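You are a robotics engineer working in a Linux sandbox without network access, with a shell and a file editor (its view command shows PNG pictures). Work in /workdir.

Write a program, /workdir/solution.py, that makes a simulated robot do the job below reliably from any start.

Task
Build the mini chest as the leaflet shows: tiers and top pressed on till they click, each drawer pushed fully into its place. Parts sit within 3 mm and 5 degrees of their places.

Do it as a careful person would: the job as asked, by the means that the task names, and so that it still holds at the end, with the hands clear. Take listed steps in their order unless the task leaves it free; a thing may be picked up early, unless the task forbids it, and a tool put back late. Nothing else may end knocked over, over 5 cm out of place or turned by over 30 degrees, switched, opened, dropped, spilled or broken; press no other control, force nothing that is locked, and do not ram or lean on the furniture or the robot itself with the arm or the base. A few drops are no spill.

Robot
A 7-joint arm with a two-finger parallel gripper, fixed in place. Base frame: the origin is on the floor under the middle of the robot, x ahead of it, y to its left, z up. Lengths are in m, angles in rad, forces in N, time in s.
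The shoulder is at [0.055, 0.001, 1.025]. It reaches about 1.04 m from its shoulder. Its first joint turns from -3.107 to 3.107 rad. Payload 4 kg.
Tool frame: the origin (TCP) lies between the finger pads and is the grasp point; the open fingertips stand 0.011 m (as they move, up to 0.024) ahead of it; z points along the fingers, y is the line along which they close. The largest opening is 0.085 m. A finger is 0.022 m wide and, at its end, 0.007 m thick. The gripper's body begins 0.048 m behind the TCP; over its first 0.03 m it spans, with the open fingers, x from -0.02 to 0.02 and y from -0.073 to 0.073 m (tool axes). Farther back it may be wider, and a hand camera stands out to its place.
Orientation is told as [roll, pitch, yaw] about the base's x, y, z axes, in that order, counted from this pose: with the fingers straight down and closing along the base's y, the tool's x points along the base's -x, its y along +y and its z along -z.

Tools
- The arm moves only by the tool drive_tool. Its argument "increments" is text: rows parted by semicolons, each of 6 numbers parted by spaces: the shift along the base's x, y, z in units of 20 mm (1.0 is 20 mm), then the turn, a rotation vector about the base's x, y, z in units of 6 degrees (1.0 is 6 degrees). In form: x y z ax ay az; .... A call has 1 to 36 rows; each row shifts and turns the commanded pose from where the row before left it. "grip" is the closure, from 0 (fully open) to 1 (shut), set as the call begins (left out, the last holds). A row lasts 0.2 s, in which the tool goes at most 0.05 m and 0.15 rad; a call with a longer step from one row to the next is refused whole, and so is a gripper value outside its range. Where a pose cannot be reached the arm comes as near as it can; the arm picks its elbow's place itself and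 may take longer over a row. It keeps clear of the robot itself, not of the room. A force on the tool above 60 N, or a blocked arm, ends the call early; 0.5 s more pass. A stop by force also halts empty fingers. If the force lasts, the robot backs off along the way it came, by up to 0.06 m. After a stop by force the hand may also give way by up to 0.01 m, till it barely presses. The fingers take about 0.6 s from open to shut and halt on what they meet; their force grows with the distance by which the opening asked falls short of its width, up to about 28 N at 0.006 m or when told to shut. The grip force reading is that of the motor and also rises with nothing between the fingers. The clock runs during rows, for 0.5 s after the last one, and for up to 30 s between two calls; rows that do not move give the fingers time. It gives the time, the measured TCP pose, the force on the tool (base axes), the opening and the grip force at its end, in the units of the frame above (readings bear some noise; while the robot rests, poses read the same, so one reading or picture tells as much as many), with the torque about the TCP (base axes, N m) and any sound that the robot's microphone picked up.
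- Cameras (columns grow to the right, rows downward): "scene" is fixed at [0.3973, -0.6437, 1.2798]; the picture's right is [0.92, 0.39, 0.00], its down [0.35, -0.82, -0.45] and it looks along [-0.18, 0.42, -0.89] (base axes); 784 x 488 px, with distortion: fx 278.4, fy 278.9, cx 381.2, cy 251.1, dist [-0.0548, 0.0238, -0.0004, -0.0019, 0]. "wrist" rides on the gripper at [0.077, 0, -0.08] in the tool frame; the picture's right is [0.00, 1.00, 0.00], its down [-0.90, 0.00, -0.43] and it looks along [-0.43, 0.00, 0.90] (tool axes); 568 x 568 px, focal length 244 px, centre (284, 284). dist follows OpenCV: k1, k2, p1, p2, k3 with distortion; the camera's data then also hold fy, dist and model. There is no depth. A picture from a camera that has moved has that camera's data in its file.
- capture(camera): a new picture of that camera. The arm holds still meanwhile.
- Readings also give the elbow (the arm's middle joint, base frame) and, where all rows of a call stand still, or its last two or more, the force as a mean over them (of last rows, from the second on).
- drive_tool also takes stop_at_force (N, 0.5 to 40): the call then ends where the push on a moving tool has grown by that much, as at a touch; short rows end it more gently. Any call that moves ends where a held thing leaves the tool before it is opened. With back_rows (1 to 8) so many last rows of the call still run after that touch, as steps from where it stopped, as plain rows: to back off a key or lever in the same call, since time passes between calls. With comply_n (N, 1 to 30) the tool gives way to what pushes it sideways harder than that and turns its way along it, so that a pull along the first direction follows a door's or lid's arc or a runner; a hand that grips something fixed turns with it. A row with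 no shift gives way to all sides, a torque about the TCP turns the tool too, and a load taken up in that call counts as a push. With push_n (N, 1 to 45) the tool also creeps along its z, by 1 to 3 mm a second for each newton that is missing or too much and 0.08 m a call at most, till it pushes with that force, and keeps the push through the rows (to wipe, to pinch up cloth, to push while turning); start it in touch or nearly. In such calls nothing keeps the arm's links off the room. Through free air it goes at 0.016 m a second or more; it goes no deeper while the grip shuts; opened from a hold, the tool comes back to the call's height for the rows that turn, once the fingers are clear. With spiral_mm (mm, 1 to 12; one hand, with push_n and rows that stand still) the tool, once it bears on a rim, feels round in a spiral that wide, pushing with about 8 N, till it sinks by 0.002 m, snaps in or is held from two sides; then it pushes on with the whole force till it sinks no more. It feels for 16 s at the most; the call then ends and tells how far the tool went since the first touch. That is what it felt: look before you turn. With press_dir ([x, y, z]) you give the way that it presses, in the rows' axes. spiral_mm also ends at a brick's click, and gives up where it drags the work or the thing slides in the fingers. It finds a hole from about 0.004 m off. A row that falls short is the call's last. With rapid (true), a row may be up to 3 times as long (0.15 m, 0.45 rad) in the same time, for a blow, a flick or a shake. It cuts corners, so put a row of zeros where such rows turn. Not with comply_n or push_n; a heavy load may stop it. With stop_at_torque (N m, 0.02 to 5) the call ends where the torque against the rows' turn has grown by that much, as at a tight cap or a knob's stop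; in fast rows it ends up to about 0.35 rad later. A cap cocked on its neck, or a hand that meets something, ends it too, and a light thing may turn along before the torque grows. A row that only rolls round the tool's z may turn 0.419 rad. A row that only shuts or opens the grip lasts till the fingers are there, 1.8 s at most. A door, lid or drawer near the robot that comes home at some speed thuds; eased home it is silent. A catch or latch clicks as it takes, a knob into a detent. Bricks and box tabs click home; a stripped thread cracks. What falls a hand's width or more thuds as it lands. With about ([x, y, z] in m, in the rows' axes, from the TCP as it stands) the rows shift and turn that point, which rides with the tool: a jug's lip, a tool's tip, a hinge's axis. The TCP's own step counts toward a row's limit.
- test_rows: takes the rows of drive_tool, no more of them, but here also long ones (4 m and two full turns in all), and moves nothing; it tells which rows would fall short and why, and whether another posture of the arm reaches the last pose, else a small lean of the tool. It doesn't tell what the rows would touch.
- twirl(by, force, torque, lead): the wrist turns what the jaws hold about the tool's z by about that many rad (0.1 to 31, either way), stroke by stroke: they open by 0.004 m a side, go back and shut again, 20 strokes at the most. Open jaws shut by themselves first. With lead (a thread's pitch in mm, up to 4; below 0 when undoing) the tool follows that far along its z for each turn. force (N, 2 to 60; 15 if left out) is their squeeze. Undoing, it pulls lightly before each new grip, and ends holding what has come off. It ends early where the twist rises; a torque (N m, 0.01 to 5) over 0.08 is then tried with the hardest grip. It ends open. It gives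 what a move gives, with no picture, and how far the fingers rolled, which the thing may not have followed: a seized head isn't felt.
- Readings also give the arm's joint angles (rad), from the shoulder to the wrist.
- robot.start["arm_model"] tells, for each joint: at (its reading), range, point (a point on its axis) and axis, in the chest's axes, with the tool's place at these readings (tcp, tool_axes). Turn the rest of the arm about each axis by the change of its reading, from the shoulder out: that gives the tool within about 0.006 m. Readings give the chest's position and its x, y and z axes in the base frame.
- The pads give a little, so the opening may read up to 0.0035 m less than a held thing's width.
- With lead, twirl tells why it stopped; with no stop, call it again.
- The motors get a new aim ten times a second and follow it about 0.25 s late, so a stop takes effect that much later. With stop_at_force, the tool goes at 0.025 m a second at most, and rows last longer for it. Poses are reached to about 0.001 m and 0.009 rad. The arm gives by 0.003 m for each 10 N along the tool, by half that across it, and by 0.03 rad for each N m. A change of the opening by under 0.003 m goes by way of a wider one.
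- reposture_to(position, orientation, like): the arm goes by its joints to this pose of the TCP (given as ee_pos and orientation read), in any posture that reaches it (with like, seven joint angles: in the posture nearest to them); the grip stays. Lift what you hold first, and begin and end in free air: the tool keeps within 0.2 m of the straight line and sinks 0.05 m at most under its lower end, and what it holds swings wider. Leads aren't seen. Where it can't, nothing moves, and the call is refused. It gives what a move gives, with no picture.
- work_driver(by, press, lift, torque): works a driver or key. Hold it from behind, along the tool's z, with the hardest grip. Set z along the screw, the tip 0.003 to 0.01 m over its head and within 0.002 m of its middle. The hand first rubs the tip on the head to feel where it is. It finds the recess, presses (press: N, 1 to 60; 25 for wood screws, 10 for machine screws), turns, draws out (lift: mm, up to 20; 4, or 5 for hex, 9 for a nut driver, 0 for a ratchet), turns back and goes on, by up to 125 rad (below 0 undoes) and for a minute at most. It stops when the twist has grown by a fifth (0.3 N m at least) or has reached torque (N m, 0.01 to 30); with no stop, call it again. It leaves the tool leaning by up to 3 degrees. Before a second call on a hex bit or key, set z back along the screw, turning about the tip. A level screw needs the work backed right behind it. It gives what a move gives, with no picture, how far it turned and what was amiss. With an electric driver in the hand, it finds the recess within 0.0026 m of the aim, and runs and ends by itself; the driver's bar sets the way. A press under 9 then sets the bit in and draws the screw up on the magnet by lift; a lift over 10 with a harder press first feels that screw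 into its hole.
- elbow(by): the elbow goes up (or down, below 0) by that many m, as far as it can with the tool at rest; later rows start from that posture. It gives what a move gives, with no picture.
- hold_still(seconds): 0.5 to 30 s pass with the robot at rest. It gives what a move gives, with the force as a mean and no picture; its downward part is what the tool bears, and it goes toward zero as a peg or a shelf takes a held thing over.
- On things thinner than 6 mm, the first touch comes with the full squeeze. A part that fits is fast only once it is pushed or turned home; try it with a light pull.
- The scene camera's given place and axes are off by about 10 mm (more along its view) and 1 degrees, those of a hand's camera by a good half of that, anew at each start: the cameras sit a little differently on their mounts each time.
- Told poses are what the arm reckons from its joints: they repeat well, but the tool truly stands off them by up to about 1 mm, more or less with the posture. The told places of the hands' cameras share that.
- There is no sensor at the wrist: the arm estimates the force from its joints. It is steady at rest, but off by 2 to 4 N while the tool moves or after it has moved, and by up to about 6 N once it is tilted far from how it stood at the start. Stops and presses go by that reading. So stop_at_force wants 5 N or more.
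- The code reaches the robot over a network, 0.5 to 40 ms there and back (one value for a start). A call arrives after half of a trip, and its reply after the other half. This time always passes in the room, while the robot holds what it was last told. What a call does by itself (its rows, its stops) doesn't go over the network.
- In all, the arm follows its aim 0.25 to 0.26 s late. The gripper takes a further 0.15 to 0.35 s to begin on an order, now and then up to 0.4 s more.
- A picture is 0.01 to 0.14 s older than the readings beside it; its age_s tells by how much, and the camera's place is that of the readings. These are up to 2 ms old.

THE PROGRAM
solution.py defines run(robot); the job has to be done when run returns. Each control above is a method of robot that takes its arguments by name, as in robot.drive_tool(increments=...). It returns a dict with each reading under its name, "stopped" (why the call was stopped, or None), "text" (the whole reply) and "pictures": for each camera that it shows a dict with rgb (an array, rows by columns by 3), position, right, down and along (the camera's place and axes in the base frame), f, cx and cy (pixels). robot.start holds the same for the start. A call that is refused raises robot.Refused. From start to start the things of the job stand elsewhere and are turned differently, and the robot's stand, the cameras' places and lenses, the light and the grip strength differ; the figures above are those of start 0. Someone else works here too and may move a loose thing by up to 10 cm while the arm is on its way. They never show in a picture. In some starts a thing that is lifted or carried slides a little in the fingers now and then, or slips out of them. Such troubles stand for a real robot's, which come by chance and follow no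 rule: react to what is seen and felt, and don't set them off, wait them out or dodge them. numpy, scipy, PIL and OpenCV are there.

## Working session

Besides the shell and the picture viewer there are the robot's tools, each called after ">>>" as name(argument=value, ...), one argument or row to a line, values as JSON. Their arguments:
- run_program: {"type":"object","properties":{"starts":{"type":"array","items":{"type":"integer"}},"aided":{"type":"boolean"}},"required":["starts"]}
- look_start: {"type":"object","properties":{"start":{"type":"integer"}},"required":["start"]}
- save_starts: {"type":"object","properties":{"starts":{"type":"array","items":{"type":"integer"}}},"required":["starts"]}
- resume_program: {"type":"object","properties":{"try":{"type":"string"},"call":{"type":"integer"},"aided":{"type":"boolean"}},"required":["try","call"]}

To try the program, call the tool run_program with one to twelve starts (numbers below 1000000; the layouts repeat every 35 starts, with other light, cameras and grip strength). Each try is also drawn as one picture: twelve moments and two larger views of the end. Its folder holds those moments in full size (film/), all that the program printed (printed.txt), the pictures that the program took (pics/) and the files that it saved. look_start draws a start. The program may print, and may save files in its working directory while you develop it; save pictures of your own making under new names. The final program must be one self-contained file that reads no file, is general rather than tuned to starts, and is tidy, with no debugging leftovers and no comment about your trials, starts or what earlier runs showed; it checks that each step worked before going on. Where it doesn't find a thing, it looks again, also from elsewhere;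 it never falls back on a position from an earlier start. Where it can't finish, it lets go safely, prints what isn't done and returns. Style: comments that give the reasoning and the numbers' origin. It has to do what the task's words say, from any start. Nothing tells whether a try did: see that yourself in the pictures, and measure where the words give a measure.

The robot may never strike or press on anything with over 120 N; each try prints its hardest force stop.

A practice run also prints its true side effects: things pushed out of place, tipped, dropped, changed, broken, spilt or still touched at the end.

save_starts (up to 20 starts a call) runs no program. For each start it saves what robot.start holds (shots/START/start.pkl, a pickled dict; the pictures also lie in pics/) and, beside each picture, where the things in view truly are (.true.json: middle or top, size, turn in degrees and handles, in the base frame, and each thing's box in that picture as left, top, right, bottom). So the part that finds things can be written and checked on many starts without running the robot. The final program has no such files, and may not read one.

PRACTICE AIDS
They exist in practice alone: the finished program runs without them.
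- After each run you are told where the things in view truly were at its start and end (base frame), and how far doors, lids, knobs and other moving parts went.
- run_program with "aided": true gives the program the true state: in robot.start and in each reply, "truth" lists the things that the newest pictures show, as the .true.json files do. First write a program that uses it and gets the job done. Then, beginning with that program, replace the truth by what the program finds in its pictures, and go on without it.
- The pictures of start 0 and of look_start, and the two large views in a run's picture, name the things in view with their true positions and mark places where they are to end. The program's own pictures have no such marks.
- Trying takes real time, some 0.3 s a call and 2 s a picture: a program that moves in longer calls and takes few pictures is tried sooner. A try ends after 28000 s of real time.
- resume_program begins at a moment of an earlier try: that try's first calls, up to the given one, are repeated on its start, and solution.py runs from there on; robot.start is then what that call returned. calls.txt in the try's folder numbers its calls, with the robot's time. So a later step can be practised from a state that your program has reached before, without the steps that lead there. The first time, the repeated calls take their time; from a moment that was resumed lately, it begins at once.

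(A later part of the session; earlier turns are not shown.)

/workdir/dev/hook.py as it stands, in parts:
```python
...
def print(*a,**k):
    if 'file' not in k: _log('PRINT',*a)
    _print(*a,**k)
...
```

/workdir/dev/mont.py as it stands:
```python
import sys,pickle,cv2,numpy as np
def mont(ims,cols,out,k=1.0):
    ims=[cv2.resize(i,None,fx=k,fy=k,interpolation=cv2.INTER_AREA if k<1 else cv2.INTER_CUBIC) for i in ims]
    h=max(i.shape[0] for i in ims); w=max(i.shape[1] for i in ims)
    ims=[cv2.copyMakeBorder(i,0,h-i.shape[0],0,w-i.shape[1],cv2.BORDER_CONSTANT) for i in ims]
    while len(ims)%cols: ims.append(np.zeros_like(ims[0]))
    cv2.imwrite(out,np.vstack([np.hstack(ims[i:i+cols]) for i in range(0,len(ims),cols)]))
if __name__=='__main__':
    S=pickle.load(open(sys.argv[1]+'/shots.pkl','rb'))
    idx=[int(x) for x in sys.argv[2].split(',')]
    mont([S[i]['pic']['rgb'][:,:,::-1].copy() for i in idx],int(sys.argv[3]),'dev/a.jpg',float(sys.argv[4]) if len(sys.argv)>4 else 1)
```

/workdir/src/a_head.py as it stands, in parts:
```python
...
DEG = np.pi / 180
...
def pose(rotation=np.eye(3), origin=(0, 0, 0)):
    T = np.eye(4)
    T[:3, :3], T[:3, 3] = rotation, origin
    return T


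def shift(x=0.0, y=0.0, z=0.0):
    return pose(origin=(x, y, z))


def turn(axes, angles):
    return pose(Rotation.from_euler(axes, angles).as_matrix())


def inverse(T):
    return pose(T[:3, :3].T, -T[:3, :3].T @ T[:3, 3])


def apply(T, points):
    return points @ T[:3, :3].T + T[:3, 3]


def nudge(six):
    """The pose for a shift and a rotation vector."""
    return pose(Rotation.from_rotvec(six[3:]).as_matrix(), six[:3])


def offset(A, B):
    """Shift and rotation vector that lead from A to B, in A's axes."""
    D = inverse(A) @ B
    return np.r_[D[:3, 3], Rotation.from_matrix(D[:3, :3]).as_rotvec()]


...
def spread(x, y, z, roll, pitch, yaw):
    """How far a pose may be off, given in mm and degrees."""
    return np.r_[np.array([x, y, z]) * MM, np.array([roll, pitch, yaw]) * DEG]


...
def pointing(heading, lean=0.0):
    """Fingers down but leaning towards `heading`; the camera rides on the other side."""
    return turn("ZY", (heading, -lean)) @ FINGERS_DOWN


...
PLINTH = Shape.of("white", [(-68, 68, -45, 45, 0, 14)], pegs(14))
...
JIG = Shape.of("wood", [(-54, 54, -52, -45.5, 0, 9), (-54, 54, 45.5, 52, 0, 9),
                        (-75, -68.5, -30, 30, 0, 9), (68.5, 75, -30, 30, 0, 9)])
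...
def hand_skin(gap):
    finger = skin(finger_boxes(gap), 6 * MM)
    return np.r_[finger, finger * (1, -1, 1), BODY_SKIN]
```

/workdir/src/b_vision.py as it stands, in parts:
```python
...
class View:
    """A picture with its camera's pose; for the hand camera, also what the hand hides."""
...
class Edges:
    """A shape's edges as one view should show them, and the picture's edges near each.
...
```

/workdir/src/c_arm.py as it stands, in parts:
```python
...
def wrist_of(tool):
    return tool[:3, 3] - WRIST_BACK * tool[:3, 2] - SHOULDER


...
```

```bash
cd /workdir; sed -n 1,330p runs/011_start1/log.txt | cut -c1-210
```

```text
   0.0 STEP finding the plinth cpu 1 wall 1
   0.0   test True 0.8s
   5.1   move 17 {'opening': 0.085, 'rest': 2} at [ 268.8 -444.  1050.1] err [ 0.5 -0.5  0.1] F [ 0.5  0.8 -1.1] gap 0.0853 q7 0.108 elb 1.404   3.5s
   5.1 view 0
   5.1   test True 1.4s
  10.7   move 15 {'opening': None, 'rest': 2} at [-76.3  13.  149.4] err [-0.4 -0.1 -0.6] F [-0.1 -0.1 -1. ] gap 0.0853 q7 -1.6 elb 1.3029   3.8s
  10.7 view 1
  10.7   test True 0.3s
  15.9   move 21 {'opening': None, 'rest': 2} at [   1.6 -132.4  104.2] err [1.1 0.8 0.8] F [ 0.5 -0.8 -0.5] gap 0.0853 q7 -0.202 elb 1.404   5.0s
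  15.9 view 2
  15.9   test True 0.4s
  18.8   move 8 {'opening': None, 'rest': 2} at [-1.000e-01 -7.760e+01  1.493e+02] err [-0.4 -0.6 -0.7] F [-0.1  0.1 -0.9] gap 0.0853 q7 -0.098 elb 1.3702   3.5s
  18.8 view 3
  18.8   test True 0.4s
  24.1   move 21 {'opening': None, 'rest': 2} at [ 21.7   4.6 168. ] err [1.  0.8 0.7] F [ 0.6 -0.8  0. ] gap 0.0853 q7 1.25 elb 1.3231   7.0s
  24.1 view 4
  24.1     meas teal tier q 0.79 vis 1.00 (-321.1 64.7 1.2 | -0.4 -0.4 -129.8) search
  24.1     meas teal tier q 0.12 vis 0.85 (-346.4 2.4 -0.0 | 0.0 -0.0 177.7) search
  24.1     meas teal tier q 0.35 vis 1.00 (-282.7 111.5 0.4 | -0.3 -0.1 -129.9) search
  24.1     meas teal tier q 0.24 vis 1.00 (-273.6 55.2 0.0 | -0.0 0.0 140.1) search
  24.1     meas pink tier q 0.78 vis 0.68 (17.5 -158.8 0.2 | -0.1 -0.1 -120.6) search
  24.1     meas pink tier q 0.42 vis 0.66 (48.3 -106.7 0.1 | -0.0 -0.1 -120.5) search
  24.1     meas white top q 0.88 vis 1.00 (-160.6 14.3 1.2 | -0.4 0.1 -90.0) search
  24.1     meas white top q 0.18 vis 0.88 (-159.8 -208.9 0.1 | 0.0 -0.0 -138.1) search
  24.1     meas white drawer q 0.77 vis 1.00 (-143.1 -181.5 1.4 | 0.4 0.2 107.6) search
  24.1     meas pink tier q 0.90 vis 0.93 (17.8 -158.4 1.7 | -0.0 -0.3 -120.5) 
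  24.1     meas white top q 0.87 vis 1.00 (-160.6 14.6 1.7 | -0.8 -0.1 -90.0) 
  24.1     meas orange drawer q 0.67 vis 1.00 (142.7 -0.9 -0.4 | -0.2 -0.0 -86.2) search
  24.1     meas orange drawer q 0.33 vis 0.78 (179.9 1.2 -0.2 | 0.1 0.3 93.5) search
  24.1     meas orange drawer q 0.28 vis 0.88 (106.8 -3.2 0.0 | 0.1 0.2 93.4) search
  24.1     meas pink tier q 0.78 vis 0.99 (17.1 -158.8 1.3 | 0.2 -0.2 -120.7) 
  24.1     meas white top q 0.90 vis 0.89 (-160.3 14.6 0.4 | -0.1 -0.1 -90.1) 
  24.1     meas white drawer q 0.75 vis 0.59 (-144.0 -181.8 0.2 | 0.1 0.0 107.5) 
  24.1     meas orange drawer q 0.80 vis 1.00 (142.5 -1.1 0.7 | 0.0 -0.1 -86.4) 
  24.1     meas yellow drawer q 0.35 vis 0.39 (-311.6 -208.5 1.4 | 1.1 -2.2 -53.0) search
  24.1     meas yellow drawer q 0.17 vis 0.60 (-291.4 -175.6 -0.3 | 0.1 -0.1 -31.4) search
  24.1     meas yellow drawer q 0.35 vis 0.39 (-311.6 -208.5 1.4 | 1.1 -2.2 -53.0) search
  24.1     meas yellow drawer q 0.17 vis 0.60 (-291.4 -175.6 -0.3 | 0.1 -0.1 -31.4) search
  24.1     meas white drawer q 0.29 vis 0.76 (95.1 -277.3 -1.7 | -6.7 1.6 -113.6) search
  24.1     meas pink tier q 0.71 vis 0.71 (17.3 -158.3 -0.9 | -0.1 0.4 -120.6) 
  24.1     meas orange drawer q 0.76 vis 1.00 (143.2 -1.4 0.3 | 0.1 0.0 -86.5) 
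  24.1     meas white drawer q 0.38 vis 1.00 (392.4 -17.5 1.0 | 4.4 2.0 33.1) search
  24.1 CAL (456.6 -406.4 728.1 | 0.0 0.0 -136.8) (5.1 0.9 1.5 | -0.6 -0.4 1.6)
  24.1 STEP purple tier cpu 8 wall 42
  24.1   test True 3.9s
  33.2   move 21 {'opening': 0.085, 'rest': 2} at [ 268.6 -108.   280.5] err [-1.4 -1.   0.5] F [ 0.3  0.2 -0.9] gap 0.0853 q7 0.447 elb 1.383   5.6s
  33.2 view 5
  33.2     meas pink tier q 0.84 vis 1.00 (17.2 -151.1 0.4 | -0.0 -0.2 -120.7) 
  33.2     meas white drawer q 0.77 vis 0.64 (-143.9 -173.6 0.0 | 0.0 0.0 107.3) 
  33.2     meas orange drawer q 0.57 vis 1.00 (142.7 6.7 0.0 | -0.0 0.0 -86.4) 
  33.2     meas purple tier q 0.89 vis 1.00 (361.4 -154.8 0.9 | 0.1 0.4 128.2) search
  33.2     meas purple tier q 0.38 vis 1.00 (323.8 -107.0 0.6 | -0.0 0.1 128.4) search
  33.2     meas purple tier q 0.44 vis 0.97 (395.6 -198.1 0.7 | 0.1 -0.1 128.2) search
  33.2     meas yellow drawer q 0.18 vis 0.76 (380.0 86.1 -0.0 | -0.0 -0.0 -108.0) search
  33.2     meas yellow drawer q 0.18 vis 0.76 (380.0 86.1 -0.0 | -0.0 -0.0 -108.0) search
  33.2     meas white drawer q 0.81 vis 1.00 (392.6 -7.6 -1.5 | 8.6 2.4 79.2) search
  33.2     meas white drawer q 0.27 vis 0.83 (505.5 -269.0 -1.0 | -1.9 -5.4 91.0) search
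  33.2     meas white drawer q 0.28 vis 0.74 (15.7 -267.0 0.0 | 0.0 -0.0 -59.0) search
  33.2   test True 2.4s
  39.0   move 12 {'opening': 0.085, 'rest': 2} at [ 1.000e-01 -1.070e+02  2.795e+02] err [ 0.1 -0.  -0.5] F [ 1.7  0.8 -0.1] gap 0.0853 q7 -0.098 elb 1.4119   3.4s
  39.0 view 6
  39.0     meas purple tier q 0.79 vis 0.75 (364.0 -163.4 0.3 | -0.0 0.3 128.1) 
  39.0     meas pink tier q 0.82 vis 1.00 (18.7 -159.1 0.4 | -0.0 -0.0 -120.7) 
  39.0     meas white top q 0.89 vis 1.00 (-158.6 13.9 -0.0 | -0.1 -0.1 -90.0) 
  39.0     meas white drawer q 0.76 vis 1.00 (-141.9 -181.6 0.1 | 0.0 0.0 107.6) 
  39.0     meas orange drawer q 0.76 vis 1.00 (143.8 -1.5 0.2 | 0.1 0.0 -86.3) 
  39.0     meas yellow drawer q 0.64 vis 1.00 (-306.2 -176.2 -7.5 | -0.9 -2.3 -2.2) search
  39.0     meas yellow drawer q 0.26 vis 1.00 (-299.7 -137.9 0.3 | -0.0 0.1 -3.0) search
  39.0     meas yellow drawer q 0.26 vis 1.00 (-303.4 -205.8 0.1 | 0.0 -0.0 177.2) search
  39.0     meas orange drawer q 0.68 vis 0.84 (-329.1 -81.8 -0.1 | -0.1 0.5 90.5) search
  39.0     meas orange drawer q 0.42 vis 1.00 (-295.6 -81.5 4.7 | 9.7 -2.0 -88.6) search
  39.0     meas orange drawer q 0.45 vis 0.61 (-355.6 -82.9 -2.0 | 3.1 -2.1 -89.1) search
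  39.0   test True 2.0s
  44.6   move 12 {'opening': 0.085, 'rest': 2} at [-270.  -106.7  280.2] err [-0.   0.3  0.2] F [ 1.1 -0.7 -0.4] gap 0.0853 q7 -0.649 elb 1.3728   3.1s
  44.6 view 7
  44.6     meas teal tier q 0.82 vis 0.86 (-317.1 55.5 0.1 | 0.2 -0.1 -129.8) 
  44.6     meas pink tier q 0.73 vis 1.00 (20.3 -168.0 0.6 | 0.3 0.0 -120.5) 
  44.6     meas white top q 0.58 vis 1.00 (-158.7 15.7 0.5 | 0.1 0.1 -89.8) 
  44.6     meas yellow drawer q 0.55 vis 1.00 (-300.9 -182.5 0.1 | -0.1 -0.0 -3.3) 
  44.6     meas white drawer q 0.76 vis 1.00 (-140.7 -190.5 0.2 | 0.0 0.1 107.4) 
  44.6     meas orange drawer q 0.39 vis 1.00 (-329.0 -89.9 0.1 | 0.0 0.0 90.3) 
  44.6     meas orange drawer q 0.39 vis 1.00 (-329.0 -89.9 0.3 | 0.1 0.2 90.5) search
  44.6     meas orange drawer q 0.15 vis 1.00 (-371.0 -90.0 0.1 | -0.0 0.1 89.9) search
  44.6   test True 1.2s
  50.3   move 16 {'opening': 0.085, 'rest': 2} at [-283.2 -130.5  220.7] err [-0.2 -0.5  0.7] F [-0.   0.1 -1.9] gap 0.0853 q7 0.67 elb 1.3552   3.4s
  50.3 view 8
  50.3     meas teal tier q 0.83 vis 1.00 (-313.3 53.6 0.7 | 0.1 0.2 -129.8) 
  50.3     meas pink tier q 0.71 vis 1.00 (26.2 -170.0 0.8 | 0.3 0.2 -120.9) 
  50.3     meas white top q 0.49 vis 0.80 (-154.0 18.1 0.2 | 0.1 0.1 -89.8) 
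  50.3     meas yellow drawer q 0.78 vis 1.00 (-296.9 -184.1 0.2 | -0.0 -0.0 -3.0) 
  50.3     meas white drawer q 0.78 vis 1.00 (-136.3 -192.3 0.2 | -0.1 0.0 107.5) 
  50.3     meas orange drawer q 0.73 vis 1.00 (-325.2 -91.7 1.0 | 0.0 -0.3 90.1) search
  50.3     meas orange drawer q 0.26 vis 1.00 (-288.6 -91.5 0.1 | -0.0 0.0 -89.5) search
  50.3     meas orange drawer q 0.27 vis 1.00 (-359.6 -91.7 0.7 | -0.0 -0.2 89.8) search
  50.3   test True 1.6s
  55.3   move 11 {'opening': 0.085, 'rest': 2} at [ -43.3 -129.9  219.6] err [-0.3  0.1 -0.4] F [ 1.4  0.2 -0.8] gap 0.0853 q7 1.133 elb 1.3959   2.7s
  55.3 view 9
  55.3     meas pink tier q 0.80 vis 1.00 (22.3 -162.3 0.8 | 0.3 0.1 -120.7) 
  55.3     meas white top q 0.83 vis 1.00 (-155.5 10.8 0.4 | -0.0 0.1 -89.9) 
  55.3     meas white drawer q 0.74 vis 1.00 (-138.2 -184.5 0.2 | -0.0 -0.0 107.4) 
  55.3     meas orange drawer q 0.71 vis 0.52 (149.1 -3.8 0.0 | 0.0 -0.0 -86.0) 
  55.3   test True 0.8s
  59.1   move 11 {'opening': 0.085, 'rest': 2} at [ 197.5 -130.1  220.1] err [ 0.5 -0.1  0.1] F [ 0.3  0.6 -1. ] gap 0.0853 q7 1.667 elb 1.3819   3.2s
  59.1 view 10
  59.1     meas purple tier q 0.83 vis 1.00 (366.1 -158.1 0.7 | -0.3 0.2 128.0) 
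  59.1     meas pink tier q 0.79 vis 0.61 (21.4 -154.2 0.2 | 0.1 0.1 -120.6) 
  59.1     meas orange drawer q 0.59 vis 1.00 (146.4 3.6 0.4 | 0.0 0.0 -86.4) 
  59.1     meas white drawer q 0.79 vis 0.63 (396.1 -10.7 1.3 | 8.2 1.1 78.8) 
  59.1     meas yellow drawer q 0.83 vis 0.47 (383.2 104.9 0.3 | -0.4 -0.0 130.3) search
  59.1     meas yellow drawer q 0.43 vis 0.58 (366.6 90.6 0.0 | 0.1 0.0 131.1) search
  59.1     meas yellow drawer q 0.52 vis 0.35 (417.5 134.3 -0.0 | 0.0 -0.0 131.1) search
  59.1   test True 1.1s
  63.4   move 11 {'opening': 0.085, 'rest': 2} at [ 436.6 -129.9  220.3] err [-0.4  0.1  0.3] F [ 1.1 -0.3 -0.4] gap 0.0853 q7 2.101 elb 1.2999   3.1s
  63.4 view 11
  63.4     meas purple tier q 0.91 vis 1.00 (364.4 -150.5 0.3 | -0.0 -0.0 128.2) 
  63.4     meas white drawer q 0.81 vis 1.00 (395.8 -3.0 -1.0 | 9.0 1.5 79.2) 
  63.4     meas yellow drawer q 0.75 vis 1.00 (380.5 110.9 0.5 | -0.4 -0.1 129.9) search
  63.4     meas yellow drawer q 0.27 vis 0.98 (411.0 136.8 0.6 | -0.1 0.1 -49.5) search
  63.4     meas yellow drawer q 0.31 vis 1.00 (358.1 92.0 0.6 | -0.1 -0.1 130.0) search
  63.4     meas yellow drawer q 0.22 vis 0.91 (391.8 73.1 -0.0 | 0.0 0.0 -140.1) search
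  63.4     meas yellow drawer q 0.15 vis 1.00 (415.7 92.8 -0.0 | -0.0 0.0 -141.5) search
  63.4   test True 1.3s
  63.4   test True 0.3s
  63.4 TAKE purple tier (364.4 -150.5 0.3 | -0.0 -0.0 128.2) grip w 5 lean 0 final True
  70.4   move 23 {'opening': 0.085, 'rest': 2} at [ 363.  -152.6   92.8] err [ 0.2 -0.8 -0.4] F [ 0.8 -0.5  0.3] gap 0.0853 q7 -0.188 elb 1.3241   5.2s
  70.4 view 12
  70.4     meas purple tier q 0.74 vis 0.96 (363.9 -148.5 0.8 | 0.3 -0.0 128.1) 
  70.4     meas white drawer q 0.80 vis 0.47 (394.8 -1.2 -1.6 | 9.5 2.2 79.4) 
  72.5   move 1 {'opening': 0.018, 'rest': 3} at [ 363.1 -149.5   78.9] err [0.6 0.2 0.1] F [ 0.6  0.  -0.4] gap 0.0176 q7 -0.202 elb 1.315   2.1s
  74.8   move 1 {'stop_at_force': 9} at [ 361.8 -150.1   39. ] err [-0.7 -0.5  0.2] F [ 0.4 -0.5 -0.3] gap 0.0176 q7 -0.192 elb 1.2961   2.4s
  76.7   move 1 {'opening': 0, 'rest': 4} at [ 361.8 -150.1   39.1] err [0.  0.  0.1] F [ 0.2 -0.6 -0.9] gap 0.0048 q7 -0.192 elb 1.2961   4.8s
  76.7   test True 1.1s
  85.3   move 35 {'opening': None, 'rest': 2} at [-0.5  2.8 69.9] err [-0.5 -0.1 -0.3] F [-0.1 -0.  -2.1] gap 0.0048 q7 2.55 elb 1.229   16.1s
  85.3 view 13
  85.3     held q 0.64 vis 0.69 (2.4 -1.0 0.0 | 0.2 -0.0 -1.8) in chest (2.0 -0.3 32.0 | 0.0 -0.0 -1.7)
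  85.3     chest q 0.37 vis 0.33 (0.7 -1.1 -0.1 | 0.0 -0.0 0.0)
  86.6   move 1 {'step': 0.01} at [-2.5  3.3 59.6] err [-0.   0.3 -0.3] F [ 1.  -0.4 -1.7] gap 0.0048 q7 2.566 elb 1.2231   2.2s
  92.3   move 1 {'push_n': 25, 'spiral_mm': 3, 'press_dir': [0, 0, -1], 'rest': 5} at [ 0.4  1.1 53.2] err [ 3.  -2.2 -6.4] F [-0.3 -1.6 -0.5] gap 0.0048 q7 2.567 elb 1.2231 stopped in row 6: it sank and bears 
  94.2   move 1 {'opening': 0.018, 'rest': 4} at [ 0.3  2.2 53.1] err [-0.1  1.1 -0.1] F [-0.1 -1.  -1.1] gap 0.018 q7 2.569 elb 1.2231   3.0s
  95.3   move 1 {} at [ 0.6  1.7 92.9] err [ 0.2 -0.5 -0.2] F [-0.7 -1.2 -2.8] gap 0.018 q7 2.599 elb 1.243   1.1s
  95.3 STEP teal tier cpu 20 wall 162
  95.3   test True 0.2s
  95.3   test True 0.2s
  95.3 TAKE teal tier (-313.3 53.6 0.7 | 0.1 0.2 -129.8) grip w 5 lean -5 final True
 101.9   move 23 {'opening': 0.085, 'rest': 2} at [-310.4   50.4   92.6] err [-0.  -0.5 -0.9] F [ 0.1  0.  -0.4] gap 0.0848 q7 0.257 elb 1.2098   5.4s
 101.9 view 14
 101.9     meas teal tier q 0.76 vis 0.95 (-321.5 52.6 1.2 | 0.2 0.0 -129.8) 
 101.9     meas white top q 0.80 vis 0.54 (-161.6 1.1 0.4 | 0.1 -0.4 -90.1) 
 101.9     meas orange drawer q 0.79 vis 0.47 (-333.5 -93.0 1.6 | -0.1 -0.0 90.0) 
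 104.0   move 1 {'opening': 0.018, 'rest': 3} at [-318.3   50.3   78.9] err [ 0.2  0.2 -0.1] F [-0.2  0.9 -0.8] gap 0.0184 q7 0.239 elb 1.2011   1.9s
 106.3   move 1 {'stop_at_force': 9} at [-318.6   50.4   39.3] err [-0.1  0.3  0.3] F [-0.1 -0.4  0. ] gap 0.0184 q7 0.227 elb 1.1809   1.9s
 108.2   move 1 {'opening': 0, 'rest': 4} at [-318.7   50.4   39.4] err [-0.1  0.1  0.1] F [0.7 0.2 0.7] gap 0.0048 q7 0.227 elb 1.1809   3.3s
 108.2   test True 1.2s
 113.8   move 22 {'opening': None, 'rest': 2} at [1.000e-01 3.900e+00 1.108e+02] err [0.2 0.2 0.6] F [-0.4  0.1 -1.6] gap 0.0048 q7 2.62 elb 1.227   7.8s
 113.8 view 15
 113.8     held q 0.71 vis 0.69 (2.5 0.1 -0.5 | 0.2 -0.6 -1.9) in chest (2.7 -0.1 72.5 | 0.2 -0.7 -1.9)
 113.8     chest q 0.46 vis 0.49 (1.1 -0.6 -0.1 | 0.0 0.0 -0.4)
 115.1   move 1 {'step': 0.01} at [-1.2  2.9 99.8] err [-0.  -0.5 -0.5] F [ 1.2 -1.1  0.1] gap 0.0048 q7 2.635 elb 1.2211   2.0s
 116.0   move 1 {'step': 0.01} at [ -1.1   3.5 100.4] err [0.  0.1 0.1] F [ 0.2 -0.7 -1.3] gap 0.0048 q7 2.649 elb 1.2199   3.0s
 119.8   move 1 {'push_n': 25, 'spiral_mm': 3, 'press_dir': [0, 0, -1], 'rest': 5} at [-0.1  1.7 93.4] err [ 1.  -1.8 -7. ] F [ 0.3 -1.1  0.4] gap 0.0048 q7 2.637 elb 1.221 stopped in row 6: it sank and bears a
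 121.7   move 1 {'opening': 0.018, 'rest': 4} at [ 0.1  2.3 93.5] err [0.1 0.6 0.1] F [ 1.1 -0.1 -1.1] gap 0.018 q7 2.639 elb 1.221   3.2s
 122.8   move 1 {} at [1.000e-01 2.200e+00 1.334e+02] err [ 0.1 -0.1 -0.1] F [ 1.1 -0.2 -0.9] gap 0.018 q7 2.665 elb 1.2399   2.4s
 122.8 STEP pink tier cpu 21 wall 207
 122.8   test True 0.2s
 122.8   test True 0.2s
 122.8 TAKE pink tier (22.3 -162.3 0.8 | 0.3 0.1 -120.7) grip w 5 lean 0 final True
 129.1   move 22 {'opening': 0.085, 'rest': 2} at [  24.4 -163.4   93.4] err [ 0.5 -0.1 -0.3] F [ 0.7 -0.1 -0.4] gap 0.0853 q7 0.654 elb 1.372   7.0s
 129.1 view 16
 129.1     meas pink tier q 0.79 vis 0.95 (20.9 -159.7 1.2 | 0.5 0.0 -120.7) 
 129.1     meas white drawer q 0.75 vis 0.57 (-139.5 -181.6 0.5 | -0.1 0.0 107.5) 
 131.2   move 1 {'opening': 0.018, 'rest': 3} at [  22.7 -160.7   79.3] err [ 0.3 -0.2  0.2] F [ 1.8 -0.3 -0.5] gap 0.0176 q7 0.625 elb 1.3639   2.1s
 133.5   move 1 {'stop_at_force': 9} at [  22.2 -160.5   38.9] err [-0.2  0.  -0.2] F [ 0.2 -0.3  1. ] gap 0.0176 q7 0.576 elb 1.343   2.7s
 135.4   move 1 {'opening': 0, 'rest': 4} at [  22.1 -160.6   39. ] err [-0.1 -0.1  0.1] F [ 0.7 -0.1  0.3] gap 0.0048 q7 0.578 elb 1.343   5.2s
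 135.4   test True 0.4s
 141.0   move 21 {'opening': None, 'rest': 2} at [  1.6   1.9 149.9] err [0.2 0.7 0.2] F [ 1.4 -0.5 -2.7] gap 0.0048 q7 2.594 elb 1.264   10.1s
 141.0 view 17
 141.0     held q 0.62 vis 0.68 (2.5 -0.4 0.2 | -0.2 -0.1 -1.8) in chest (2.9 0.0 112.3 | -0.4 -0.1 -1.8)
 141.0     chest q 0.39 vis 0.64 (2.2 -1.0 0.1 | 0.0 0.0 -0.1)
 142.3   move 1 {'step': 0.01} at [ -1.7   0.9 140.2] err [-0.3 -0.6  0.6] F [ 1.3 -0.7 -1.6] gap 0.0048 q7 2.601 elb 1.261   2.2s
 143.2   move 1 {'step': 0.01} at [ -0.9   2.3 138.7] err [ 0.5  0.8 -0.9] F [-0.5 -1.2 -0.9] gap 0.0048 q7 2.611 elb 1.2601   2.1s
 144.1   move 1 {'step': 0.01} at [ -1.5   1.7 140.7] err [-0.1  0.2  1.1] F [ 0.5 -0.2 -0.8] gap 0.0048 q7 2.611 elb 1.261   1.8s
< truncated 123 characters >8   1.8s
 145.9   move 1 {'step': 0.01} at [ -1.2   1.6 139.9] err [0.2 0.  0.3] F [ 0.4 -0.1 -1.6] gap 0.0048 q7 2.602 elb 1.261   1.4s
 149.7   move 1 {'push_n': 25, 'spiral_mm': 3, 'press_dir': [0, 0, -1], 'rest': 5} at [ -0.2   1.  133. ] err [ 1.  -0.5 -6.9] F [ 1.1 -1.3 -1.2] gap 0.0048 q7 2.608 elb 1.259 stopped in row 6: it sank and bear
 151.6   move 1 {'opening': 0.018, 'rest': 4} at [ -0.3   1.2 133. ] err [-0.1  0.2  0. ] F [ 1.1 -0.2 -1.6] gap 0.018 q7 2.608 elb 1.259  snap 3.3s
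 152.7   move 1 {} at [ -0.5   0.7 172.9] err [-0.2 -0.5 -0.1] F [-0.2  0.3 -2.4] gap 0.018 q7 2.641 elb 1.2761   1.2s
 152.7 STEP top cpu 21 wall 264
 152.7   test True 0.2s
 152.7   test True 0.2s
 152.7 TAKE white top (-155.5 10.8 0.4 | -0.0 0.1 -89.9) grip w 5 lean 0 final True
 157.9   move 17 {'opening': 0.085, 'rest': 2} at [-153.1   10.9   85.3] err [ 0.4  0.2 -0.5] F [ 1.2  0.3 -1.1] gap 0.0853 q7 0.96 elb 1.26   4.2s
 157.9 view 18
 157.9     meas white top q 0.86 vis 0.98 (-160.6 7.2 1.2 | 0.3 -0.0 -89.9) 
 157.9     meas white drawer q 0.80 vis 0.47 (-142.1 -189.8 0.1 | 0.0 -0.1 107.0) 
 159.4   move 1 {'opening': 0.018, 'rest': 3} at [-158.4    7.3   71.3] err [ 0.4  0.1 -0.3] F [1.1 0.2 0. ] gap 0.018 q7 0.946 elb 1.2531   1.3s
 161.8   move 1 {'stop_at_force': 9} at [-159.1    7.1   32.3] err [-0.3 -0.1  0.7] F [ 1.3  0.3 -1.2] gap 0.018 q7 0.911 elb 1.234   1.9s
 163.9   move 1 {'opening': 0, 'rest': 4} at [-158.8    6.9   31.6] err [ 0.4 -0.2 -0.7] F [ 0.1  0.  -1.3] gap 0.0048 q7 0.911 elb 1.234   3.7s
 163.9   test True 0.4s
 168.7   move 16 {'opening': None, 'rest': 2} at [  1.7   1.4 183. ] err [0.3 0.  0.7] F [ 0.1 -0.9 -3.1] gap 0.0048 q7 2.604 elb 1.2748   6.5s
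 168.7 view 19
 168.7     held q 0.77 vis 0.61 (2.5 0.1 0.1 | 0.4 -0.1 -1.8) in chest (3.1 0.2 152.8 | 0.4 -0.2 -2.1)
 168.7     chest q 0.39 vis 0.72 (2.0 -0.9 0.1 | 0.0 0.0 -0.3)
 170.1   move 1 {'step': 0.01} at [ -1.8   1.3 172.5] err [-0.4 -0.1  0.3] F [ 0.1  0.4 -1.1] gap 0.0048 q7 2.63 elb 1.27   2.0s
 171.0   move 1 {'step': 0.01} at [ -1.8   1.3 172.4] err [-0.5 -0.1  0.2] F [-0.3 -0.2  0.2] gap 0.0048 q7 2.634 elb 1.2689   1.7s
 171.9   move 1 {'step': 0.01} at [ -0.7   1.2 170.7] err [ 0.7 -0.2 -1.5] F [ 0.5 -1.  -1.3] gap 0.0048 q7 2.635 elb 1.2681   2.3s
 172.8   move 1 {'step': 0.01} at [ -1.6   2.2 173.6] err [-0.2  0.8  1.4] F [ 0.9 -0.2 -0.9] gap 0.0048 q7 2.621 elb 1.271   2.1s
 173.7   move 1 {'step': 0.01} at [ -1.2   1.6 172.1] err [ 0.2  0.2 -0.1] F [ 1.3  0.3 -0.6] gap 0.0048 q7 2.635 elb 1.269   2.1s
 178.5   move 1 {'push_n': 25, 'spiral_mm': 3, 'press_dir': [0, 0, -1], 'rest': 5} at [ -0.6   0.3 166.1] err [ 0.6 -1.3 -6. ] F [ 0.9 -1.  -1.4] gap 0.0048 q7 2.632 elb 1.2699 stopped in row 6: it sank and bea
 180.8   move 1 {'opening': 0.018, 'rest': 4} at [ -0.6   1.3 165.7] err [-0.   1.  -0.4] F [ 0.7 -0.8 -1.8] gap 0.018 q7 2.634 elb 1.2701  snap 4.8s
 182.1   move 1 {} at [ -0.8   0.9 205.8] err [-0.2 -0.4  0.1] F [-0.1 -0.4 -1.5] gap 0.018 q7 2.667 elb 1.2848   1.2s
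 182.1 STEP look at the chest cpu 22 wall 317
 182.1   test True 0.2s
 185.4   move 8 {'opening': 0.085, 'rest': 2} at [   0.9 -100.6  199.6] err [ 0.4  0.  -0.3] F [-0.   0.6 -1.2] gap 0.0848 q7 2.234 elb 1.3888   3.6s
 185.4 view 20
 185.4     meas white drawer q 0.83 vis 0.66 (-139.4 -180.8 2.8 | 0.7 -0.5 107.6) 
 185.4     meas orange drawer q 0.68 vis 0.95 (145.3 -0.8 -0.1 | -0.1 0.1 -86.6) 
 185.4     chest q 0.57 vis 0.96 (3.2 -0.2 1.6 | 0.1 0.3 -0.4)
 185.4 STEP left drawer of row 1 cpu 22 wall 322
 185.4   test True 0.6s
 185.4   test True 0.2s
 185.4 TAKE yellow drawer (-296.9 -184.1 0.2 | -0.0 -0.0 -3.0) grip w 54 lean 25 final True
 189.6   move 14 {'opening': 0.085, 'rest': 2} at [-298.9 -217.1   82.4] err [-0.2  0.2 -0.7] F [ 0.1  0.7 -0.5] gap 0.0848 q7 0.932 elb 1.3311   3.8s
 189.6 view 21
 189.6     meas yellow drawer q 0.77 vis 1.00 (-293.2 -183.0 0.9 | 0.1 0.1 -3.0) 
 191.0   move 1 {'opening': 0.067, 'rest': 3} at [-295.2 -216.    68.5] err [-0.3  0.3 -0.3] F [-0.6 -0.  -0.8] gap 0.0668 q7 0.866 elb 1.3241   1.6s
 193.3   move 1 {'stop_at_force': 9} at [-294.6 -216.8   28.8] err [ 0.3 -0.5  0. ] F [ 0.3 -0.1 -1.6] gap 0.0668 q7 0.726 elb 1.297   2.4s
 195.4   move 1 {'opening': 0, 'rest': 4} at [-294.5 -216.7   29.3] err [0.1 0.1 0.5] F [ 0.  -0.8 -1.4] gap 0.0548 q7 0.742 elb 1.297   5.3s
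 195.4   test True 0.2s
 198.9   move 12 {'opening': None, 'rest': 2} at [ -27.4 -135.3   78.1] err [0.1 1.  0.1] F [ 0.5 -1.5 -1.3] gap 0.0548 q7 1.122 elb 1.3692   6.5s
 200.8   move 1 {'stop_at_force': 9} at [ -27.5 -137.1   48. ] err [-0.  -0.9  0. ] F [-0.4  0.3 -2.8] gap 0.0548 q7 0.988 elb 1.3369   3.2s
 200.8 view 22
 200.8     held q 0.69 vis 0.82 (2.0 0.1 0.1 | 0.5 0.5 0.6) in chest (-28.0 -103.8 18.6 | 0.4 0.7 0.9)
 200.8     chest q 0.54 vis 0.15 (1.9 -0.5 1.7 | 0.1 0.3 -0.7)
 202.0   move 1 {'step': 0.01} at [ -32.3 -128.2   47.5] err [-0.   0.5 -0.2] F [ 0.9 -0.3 -1.9] gap 0.0548 q7 1.018 elb 1.3391   1.9s
 202.9   move 1 {'step': 0.01} at [ -32.2 -123.3   47.7] err [-0.1 -0.6  0. ] F [ 0.9 -0.  -1.5] gap 0.0548 q7 1.04 elb 1.3389   1.7s
 203.8   move 1 {'step': 0.01} at [ -32.7 -123.    47.7] err [-0.5 -0.3  0. ] F [ 1.1 -2.4 -1.7] gap 0.0548 q7 1.038 elb 1.3392   2.6s
 204.7   move 1 {'step': 0.01} at [ -32.4 -122.9   47.7] err [-0.2 -0.2  0. ] F [ 1.  -4.2 -1.5] gap 0.0548 q7 1.042 elb 1.339   2.6s
 205.6   move 1 {'step': 0.01} at [ -32.2 -122.9   47.6] err [-0.1 -0.2 -0.1] F [ 0.8 -4.  -1.6] gap 0.0548 q7 1.042 elb 1.339   2.6s
 206.5   move 1 {'step': 0.01} at [ -32.2 -123.    47.6] err [ 0.  -0.2 -0.1] F [ 1.  -3.4 -0.6] gap 0.0548 q7 1.042 elb 1.339   2.7s
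 207.6   move 1 {'stop_at_force': 7, 'step': 0.005} at [ -31.6 -122.5   47.7] err [ 0.4 -9.8  0. ] F [ 0.6 -2.  -1.8] gap 0.0548 q7 1.056 elb 1.3401 stopped in row 3: the force on the tool changed by as much as
 207.6 view 23
 207.6     held q 0.70 vis 0.82 (2.2 0.1 0.5 | 1.2 0.2 0.4) in chest (-29.5 -89.3 18.3 | 0.5 -0.6 -0.1)
 207.6     chest q 0.48 vis 0.15 (1.5 -0.2 1.4 | 0.1 0.5 -1.3)
 208.8   move 1 {} at [ -31.8 -140.8   47.7] err [0.  0.7 0. ] F [ 0.2  0.5 -1.2] gap 0.0548 q7 0.958 elb 1.3377   2.4s
 208.8 view 24
 208.8     held q 0.72 vis 0.82 (2.2 0.2 0.5 | 1.2 0.3 0.4) in chest (-29.2 -107.4 18.5 | 0.9 -0.3 -0.6)
 208.8     chest q 0.52 vis 0.15 (1.6 -0.6 1.2 | 0.1 0.3 -0.7)
 210.2   move 1 {'step': 0.01} at [ -32.7 -128.6   47.8] err [-0.1 -0.   0.6] F [-0.4 -0.  -1.6] gap 0.0548 q7 1.056 elb 1.3419   2.0s
 211.1   move 1 {'step': 0.01} at [ -32.6 -122.4   46.3] err [-0.1  0.2 -0.9] F [-0.2 -1.3 -1.5] gap 0.0548 q7 1.072 elb 1.34   1.5s
 212.0   move 1 {'step': 0.01} at [ -32.2 -122.7   47.5] err [ 0.3 -0.1  0.3] F [ 0.5 -1.  -2.2] gap 0.0548 q7 1.082 elb 1.3421   1.3s
 213.0   move 1 {'stop_at_force': 7, 'step': 0.005} at [ -32.5 -122.3   47.1] err [-0.1 -9.7 -0.1] F [ 0.9 -1.5 -2.4] gap 0.0548 q7 1.082 elb 1.3408 stopped in row 3: the force on the tool changed by as much as
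 213.0 view 25
 213.0     held q 0.67 vis 0.82 (2.3 0.3 0.6 | 1.7 0.2 0.3) in chest (-30.4 -89.1 18.0 | 0.3 0.0 0.2)
 213.0     chest q 0.42 vis 0.15 (1.5 -0.7 0.7 | -0.4 0.4 -1.0)
 214.2   move 1 {} at [ -32.2 -141.1   47.6] err [0.5 0.1 0.5] F [-0.2  0.6 -1.7] gap 0.0548 q7 0.981 elb 1.3399   2.5s
 214.2 view 26
 214.2     held q 0.71 vis 0.82 (2.3 0.3 0.6 | 1.6 0.1 0.3) in chest (-29.7 -107.8 18.7 | 0.7 0.1 -0.3)
 214.2     chest q 0.50 vis 0.16 (1.6 -0.7 1.2 | 0.1 0.4 -0.8)
 215.6   move 1 {'step': 0.01} at [ -32.6 -128.2   47.4] err [-0.6  0.4 -0. ] F [ 0.9 -0.4 -2.1] gap 0.0548 q7 1.052 elb 1.3421   2.1s
 216.5   move 1 {'step': 0.01} at [ -31.7 -122.6   47.4] err [ 0.2  0.1 -0. ] F [ 0.4 -0.1 -1.6] gap 0.0548 q7 1.108 elb 1.3431   1.7s
 217.4   move 1 {'step': 0.01} at [ -31.7 -122.9   47.1] err [ 0.2 -0.2 -0.3] F [-0.   0.1 -0.6] gap 0.0548 q7 1.075 elb 1.3409   1.6s
 218.3   move 1 {'step': 0.01} at [ -31.8 -122.8   47.8] err [ 0.1 -0.2  0.4] F [ 0.6 -0.7 -1.3] gap 0.0548 q7 1.079 elb 1.3421   1.4s
 219.2   move 1 {'step': 0.01} at [ -32.5 -122.3   47.3] err [-0.7  0.3 -0.1] F [-0.7 -0.2 -1.1] gap 0.0548 q7 1.112 elb 1.3441   2.1s
 220.1   move 1 {'step': 0.01} at [ -31.3 -123.2   47.1] err [ 0.6 -0.6 -0.3] F [-0.5  0.6 -2.3] gap 0.0548 q7 1.075 elb 1.3418   1.5s
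 221.2   move 1 {'stop_at_force': 7, 'step': 0.005} at [ -31.6 -122.2   46.6] err [ 0.1 -9.6 -0.8] F [ 0.4 -0.9 -2.1] gap 0.0548 q7 1.08 elb 1.3419 stopped in row 3: the force on the tool changed by as much as 
 221.2 view 27
 221.2     held q 0.67 vis 0.82 (2.3 0.4 0.6 | 1.7 0.2 0.2) in chest (-29.4 -89.0 17.2 | 0.1 0.3 -0.0)
 221.2     chest q 0.41 vis 0.15 (1.6 -0.1 0.5 | -0.4 0.5 -1.1)
 222.4   move 1 {} at [ -31.7 -140.9   47.5] err [0.2 0.3 0.9] F [ 0.7  0.4 -1. ] gap 0.0548 q7 1.012 elb 1.343   3.2s
 222.4 view 28
 222.4     held q 0.68 vis 0.82 (2.3 0.4 0.5 | 1.7 0.3 0.2) in chest (-29.0 -107.6 18.1 | 0.2 -0.1 0.0)
 222.4     chest q 0.45 vis 0.16 (1.7 -0.9 1.4 | 0.1 0.4 -0.9)
 223.8   move 1 {'step': 0.01} at [ -33.6 -128.5   47.2] err [ 0.1  0.3 -0.4] F [ 0.1 -0.6 -2. ] gap 0.0548 q7 1.059 elb 1.3432   2.5s
 224.7   move 1 {'step': 0.01} at [ -33.7 -123.6   48. ] err [-0.2 -0.8  0.3] F [ 1.1  0.5 -1.4] gap 0.0548 q7 1.086 elb 1.344   2.5s
 225.6   move 1 {'step': 0.01} at [ -34.  -122.5   48.5] err [-0.4  0.3  0.8] F [ 0.6 -0.5 -0.2] gap 0.0548 q7 1.089 elb 1.344   1.4s
 226.5   move 1 {'step': 0.01} at [ -32.7 -122.5   47.2] err [ 0.9  0.3 -0.5] F [-0.4 -0.6 -0.7] gap 0.0548 q7 1.086 elb 1.343   1.7s
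 227.4   move 1 {'step': 0.01} at [ -34.1 -122.8   47. ] err [-0.5 -0.  -0.7] F [-0.2 -0.4 -1.7] gap 0.0548 q7 1.084 elb 1.3431   1.5s
 228.3   move 1 {'step': 0.01} at [ -33.6 -123.3   47.8] err [-0.  -0.5  0.1] F [ 0.3  0.4 -1.7] gap 0.0548 q7 1.105 elb 1.3449   1.8s
 229.4   move 1 {'stop_at_force': 7, 'step': 0.005} at [ -33.5 -122.4   47.5] err [-0.1 -9.6 -0.2] F [ 1.7 -1.2 -1.4] gap 0.0548 q7 1.114 elb 1.3449 stopped in row 3: the force on the tool changed by as much as
 229.4 view 29
 229.4     held q 0.68 vis 0.81 (2.4 0.3 0.7 | 1.8 0.3 0.1) in chest (-30.9 -89.5 17.7 | -0.4 0.2 -0.3)
 229.4     chest q 0.49 vis 0.13 (1.4 -0.8 1.1 | -0.1 0.6 -1.3)
 230.6   move 1 {} at [ -33.4 -141.5   48.2] err [ 0.4 -0.   0.7] F [ 0.   0.  -2.4] gap 0.0548 q7 1.012 elb 1.344   3.1s
 230.6 view 30
 230.6     held q 0.72 vis 0.81 (2.4 0.3 0.6 | 1.7 0.2 0.1) in chest (-30.3 -108.2 18.7 | 0.1 -0.2 -0.3)
 230.6     chest q 0.49 vis 0.15 (1.8 -0.9 1.4 | 0.1 0.4 -0.9)
 231.9   move 1 {'step': 0.01} at [ -32.9 -128.    48.9] err [-0.3  0.7  0.5] F [ 1.  -0.3 -2.3] gap 0.0548 q7 1.066 elb 1.345   2.4s
 232.8   move 1 {'step': 0.01} at [ -32.5 -122.6   48. ] err [-0.   0.1 -0.4] F [ 0.7 -0.8 -1.6] gap 0.0548 q7 1.108 elb 1.3451   1.6s
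 233.7   move 1 {'step': 0.01} at [ -32.5 -123.7   48. ] err [ 0.  -1.  -0.4] F [ 0.7 -0.5 -2.1] gap 0.0548 q7 1.08 elb 1.344   1.6s
 234.6   move 1 {'step': 0.01} at [ -31.9 -122.2   48.1] err [ 0.6  0.5 -0.3] F [-0.  -1.2 -2. ] gap 0.0548 q7 1.084 elb 1.344   2.3s
 235.5   move 1 {'step': 0.01} at [ -33.1 -122.6   48.5] err [-0.6  0.1  0.1] F [ 0.3 -0.4 -1.7] gap 0.0548 q7 1.089 elb 1.3451   2.3s
 236.4   move 1 {'step': 0.01} at [ -32.7 -122.8   49.1] err [-0.1 -0.1  0.7] F [-0.8  0.  -2.8] gap 0.0548 q7 1.121 elb 1.347   1.9s
 237.6   move 1 {'stop_at_force': 7, 'step': 0.005} at [ -32.9 -122.4   48.4] err [-0.5 -9.7 -0. ] F [-0.1 -1.6 -1.3] gap 0.0548 q7 1.098 elb 1.3449 stopped in row 3: the force on the tool changed by as much as
 237.6 view 31
 237.6     held q 0.70 vis 0.82 (2.5 0.3 0.7 | 1.8 0.1 -0.1) in chest (-30.4 -89.3 18.8 | 0.0 -0.4 -0.3)
 237.6     chest q 0.42 vis 0.14 (1.4 -0.8 1.2 | 0.1 0.5 -1.4)
 238.8   move 1 {} at [ -33.2 -141.6   48.4] err [-0.  -0.2  0. ] F [ 0.8  1.9 -1.8] gap 0.0548 q7 1.002 elb 1.345   2.4s
 238.8 view 32
 238.8     held q 0.69 vis 0.82 (2.5 0.3 0.6 | 1.8 0.1 -0.0) in chest (-30.5 -108.3 19.0 | 0.3 -0.2 -0.2)
 238.8     chest q 0.50 vis 0.15 (1.7 -1.1 1.4 | 0.1 0.5 -1.0)
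 240.2   move 1 {'step': 0.01} at [ -32.8 -128.1   47.4] err [0.2 0.7 0.5] F [ 0.2 -1.7 -2.7] gap 0.0548 q7 1.073 elb 1.345   1.9s
 241.1   move 1 {'step': 0.01} at [ -33.  -123.6   46.6] err [-0.1 -0.8 -0.4] F [ 0.4  0.2 -2.5] gap 0.0548 q7 1.066 elb 1.3429   1.6s
 241.9   move 1 {'step': 0.01} at [ -32.8 -122.6   47.8] err [0.1 0.2 0.8] F [ 0.1 -1.1 -2. ] gap 0.0548 q7 1.082 elb 1.344   1.4s
 242.8   move 1 {'step': 0.01} at [ -33.1 -122.5   46.6] err [-0.2  0.3 -0.4] F [ 0.5 -0.1 -2.8] gap 0.0548 q7 1.101 elb 1.3451   2.1s
 243.8   move 1 {'step': 0.01} at [ -32.4 -123.    47.3] err [ 0.5 -0.2  0.3] F [ 0.1  0.7 -2.2] gap 0.0548 q7 1.072 elb 1.3439   2.1s
 244.7   move 1 {'step': 0.01} at [ -33.8 -123.1   45.9] err [-0.9 -0.3 -1.1] F [ 0.9 -0.7 -1.6] gap 0.0545 q7 1.073 elb 1.3431   1.3s
 245.8   move 1 {'stop_at_force': 7, 'step': 0.005} at [ -33.6 -122.4   47. ] err [-0.9 -9.6  0. ] F [-0.6 -2.1 -2.5] gap 0.0545 q7 1.096 elb 1.3452 stopped in row 3: the force on the tool changed by as much as
 245.8 view 33
 245.8     held q 0.66 vis 0.81 (2.5 0.2 0.7 | 1.9 0.1 -0.2) in chest (-31.1 -89.4 17.1 | -0.3 0.2 -0.1)
 245.8     chest q 0.49 vis 0.12 (1.2 -1.2 1.7 | 0.4 0.6 -1.3)
 247.0   move 1 {} at [ -33.1 -140.3   47.3] err [0.8 1.1 0.3] F [-0.9  0.4 -2.8] gap 0.0545 q7 1.026 elb 1.3459   2.6s
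 247.0 PRINT left drawer of row 1: the yellow drawer does not go into its bay
 247.0 PUT yellow drawer (-150.0 -60.0 0.0 | 0.0 0.0 0.0)
 247.0   test True 0.9s
 250.2   move 9 {'opening': None, 'rest': 2} at [-153.   -93.9   57.2] err [-0.6 -1.3 -1. ] F [-0.3 -0.2 -0.9] gap 0.0545 q7 1.326 elb 1.3439   4.3s
 250.2 view 34
 250.2     held q 0.74 vis 0.81 (2.6 0.2 0.7 | 1.8 0.0 -0.3) in chest (-151.1 -63.0 26.4 | -0.2 -0.7 0.7)
 251.2   move 1 {} at [-151.8  -92.    43.6] err [0.6 0.6 0.4] F [ 0.6 -0.5 -1.3] gap 0.0545 q7 1.222 elb 1.335   1.7s
 252.6   move 1 {'stop_at_force': 6} at [-153.3  -91.7   29.9] err [-0.9  0.9  2.2] F [ 1.1 -0.5  2.6] gap 0.0545 q7 1.133 elb 1.324   3.0s
 254.9   move 1 {'opening': 0.067, 'rest': 4} at [-153.4  -91.9   29.9] err [-0.1 -0.1  0. ] F [ 0.2 -0.5 -2.3] gap 0.0672 q7 1.134 elb 1.324   3.8s
 256.0   move 1 {} at [-153.   -93.    67.7] err [ 0.5 -1.1 -2.2] F [ 0.4 -1.3 -1.1] gap 0.0672 q7 1.407 elb 1.35   1.5s
 256.0   test True 0.2s
 256.0   test True 0.2s
 256.0 TAKE yellow drawer (-150.0 -60.0 0.0 | 0.0 0.0 0.0) grip w 54 lean 25 final True
 257.9   move 5 {'opening': 0.085, 'rest': 2} at [-150.1  -93.    83. ] err [-0.1  0.3  0.1] F [-0.5 -0.7 -2.6] gap 0.0853 q7 1.361 elb 1.3608   2.0s
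 257.9 view 35
 257.9     meas yellow drawer q 0.78 vis 1.00 (-151.7 -58.4 1.2 | 0.1 0.1 -0.3) 
 257.9     meas white drawer q 0.72 vis 0.59 (-138.3 -185.9 1.0 | 2.7 -1.0 108.1) 
 259.4   move 1 {'opening': 0.067, 'rest': 3} at [-151.8  -91.5   68.9] err [ 0.1  0.2 -0.1] F [ 0.9 -0.2 -1.4] gap 0.0672 q7 1.265 elb 1.3522   1.5s
 261.7   move 1 {'stop_at_force': 9} at [-152.2  -92.1   28.9] err [-0.3 -0.3 -0.1] F [ 0.5 -1.  -0.4] gap 0.0672 q7 0.998 elb 1.3199   2.3s
```

```bash
cd /workdir; cat > dev/t3.py <<'E'
exec(open('/workdir/dev/util.py').read())
mount=pose(Rotation.from_matrix(np.array([[0,1,0],[-.9026,0,-.4305],[-.4305,0,.9026]]).T).as_matrix(),(.077,0,-.08))
P=shift(.6,0,.729)@turn('z',-np.pi/2)
pic=dict(rgb=np.full((568,568,3),100,'u1'),f=243.6,cx=284,cy=284)
def la(heading,lean,d,side,fwd=0): return shift(*P[:3,3])@pointing(np.pi+heading*DEG,lean*DEG)@shift(-.077+fwd,side,.08-d)
def ev(des):
    H=np.zeros((10,10)); info=[]
    for a in des:
        T=la(*a); v=View(pic,T@mount,T,.085); e=Edges(v,PLINTH,P,[(JIG.solid,P)],3)
        C=np.linalg.inv(e.jacobian.T@e.jacobian/.8**2)
        def f(x,n=np.zeros(6)): return offset(inverse(T@mount)@P, inverse(T@nudge(n)@mount@nudge(x[:6]))@P@nudge(np.r_[x[6:9],0,0,x[9]]))
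        J=np.array([f(np.eye(10)[i]*1e-6)/1e-6 for i in range(10)]).T
        N=np.array([f(np.zeros(10),np.eye(6)[i]*1e-6)/1e-6 for i in range(6)]).T
        C=C+N@np.diag(spread(.25,.25,.25,.05,.05,.05)**2)@N.T
        H+=J.T@np.linalg.inv(C)@J; info.append((round(e.visible,2),round((apply(T,hand_skin(.085))[:,2].min()-.729)*1000),round(np.linalg.norm(wrist_of(T)),2)))
    s=np.sqrt(np.diag(np.linalg.inv(H)))
    print(np.round(s[:3]*1000,2),np.round(s[3:6]/DEG,2),np.round(s[6:9]*1000,2),np.round(s[9]/DEG,2),info)
ev([(-100,0,.23,0),(0,-25,.23,0),(0,0,.23,0),(100,20,.23,0)])
ev([(0,0,.4,.05),(-100,0,.22,.1),(0,-25,.22,-.1),(100,20,.22,0)])
ev([(0,0,.4,.05),(0,0,.2,.12),(0,0,.2,-.12),(90,20,.2,0),(170,20,.2,0)])
ev([(0,0,.4,.05),(-60,-20,.2,-.11),(30,-20,.2,.11),(120,20,.2,0)])
ev([(0,0,.4,.05),(-70,0,.19,-.11),(0,-25,.22,0),(70,0,.19,.11),(150,25,.2,0)])
ev([(0,0,.4,.05),(-70,0,.19,.11),(0,-25,.22,0),(70,0,.19,-.11),(150,25,.2,0)])
ev([(0,0,.4,.05),(-20,0,.19,-.12),(20,-20,.2,.12),(90,0,.19,.1),(150,25,.2,-.05)])
ev([(0,0,.4,.05),(0,-20,.2,-.12),(0,-20,.2,.12),(140,20,.2,.1),(140,20,.2,-.1)])
E
python3 dev/t3.py
```

```text
[0.81 0.61 0.64] [0.15 0.32 0.58] [0.18 0.18 0.63] 0.63 [(np.float64(1.0), 140, np.float64(0.59)), (np.float64(0.82), 90, np.float64(0.29)), (np.float64(1.0), 140, np.float64(0.5)), (np.float64(1.0), 154, np.float64(0.56))]
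[0.33 0.62 0.87] [0.1  0.09 0.21] [0.28 0.2  1.  ] 0.22 [(np.float64(1.0), 310, np.float64(0.58)), (np.float64(0.82), 130, np.float64(0.49)), (np.float64(0.75), 81, np.float64(0.31)), (np.float64(1.0), 145, np.float64(0.56))]
[0.29 1.1  1.33] [0.1  0.07 0.09] [0.19 0.3  1.65] 0.1 [(np.float64(1.0), 310, np.float64(0.58)), (np.float64(0.8), 110, np.float64(0.5)), (np.float64(0.8), 110, np.float64(0.5)), (np.float64(1.0), 126, np.float64(0.57)), (np.float64(0.81), 126, np.float64(0.49))]
[0.3  0.36 0.84] [0.09 0.07 0.12] [0.25 0.23 0.78] 0.12 [(np.float64(1.0), 310, np.float64(0.58)), (np.float64(0.75), 73, np.float64(0.59)), (np.float64(0.88), 73, np.float64(0.47)), (np.float64(0.98), 126, np.float64(0.53))]
[0.26 0.4  0.61] [0.08 0.09 0.12] [0.2  0.2  0.63] 0.14 [(np.float64(1.0), 310, np.float64(0.58)), (np.float64(0.72), 100, np.float64(0.64)), (np.float64(0.82), 81, np.float64(0.3)), (np.float64(0.72), 100, np.float64(0.64)), (np.float64(0.8), 128, np.float64(0.47))]
[0.26 0.4  0.59] [0.07 0.08 0.13] [0.2  0.19 0.64] 0.14 [(np.float64(1.0), 310, np.float64(0.58)), (np.float64(0.78), 100, np.float64(0.43)), (np.float64(0.82), 81, np.float64(0.3)), (np.float64(0.78), 100, np.float64(0.43)), (np.float64(0.8), 128, np.float64(0.47))]
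[0.28 0.57 1.06] [0.09 0.08 0.13] [0.19 0.29 1.15] 0.14 [(np.float64(1.0), 310, np.float64(0.58)), (np.float64(0.71), 100, np.float64(0.55)), (np.float64(0.85), 73, np.float64(0.43)), (np.float64(0.82), 100, np.float64(0.66)), (np.float64(0.82), 128, np.float64(0.44))]
[0.29 0.62 1.51] [0.09 0.05 0.07] [0.24 0.53 1.5 ] 0.08 [(np.float64(1.0), 310, np.float64(0.58)), (np.float64(0.73), 73, np.float64(0.36)), (np.float64(0.73), 73, np.float64(0.36)), (np.float64(0.88), 126, np.float64(0.58)), (np.float64(0.81), 126, np.float64(0.45))]
```

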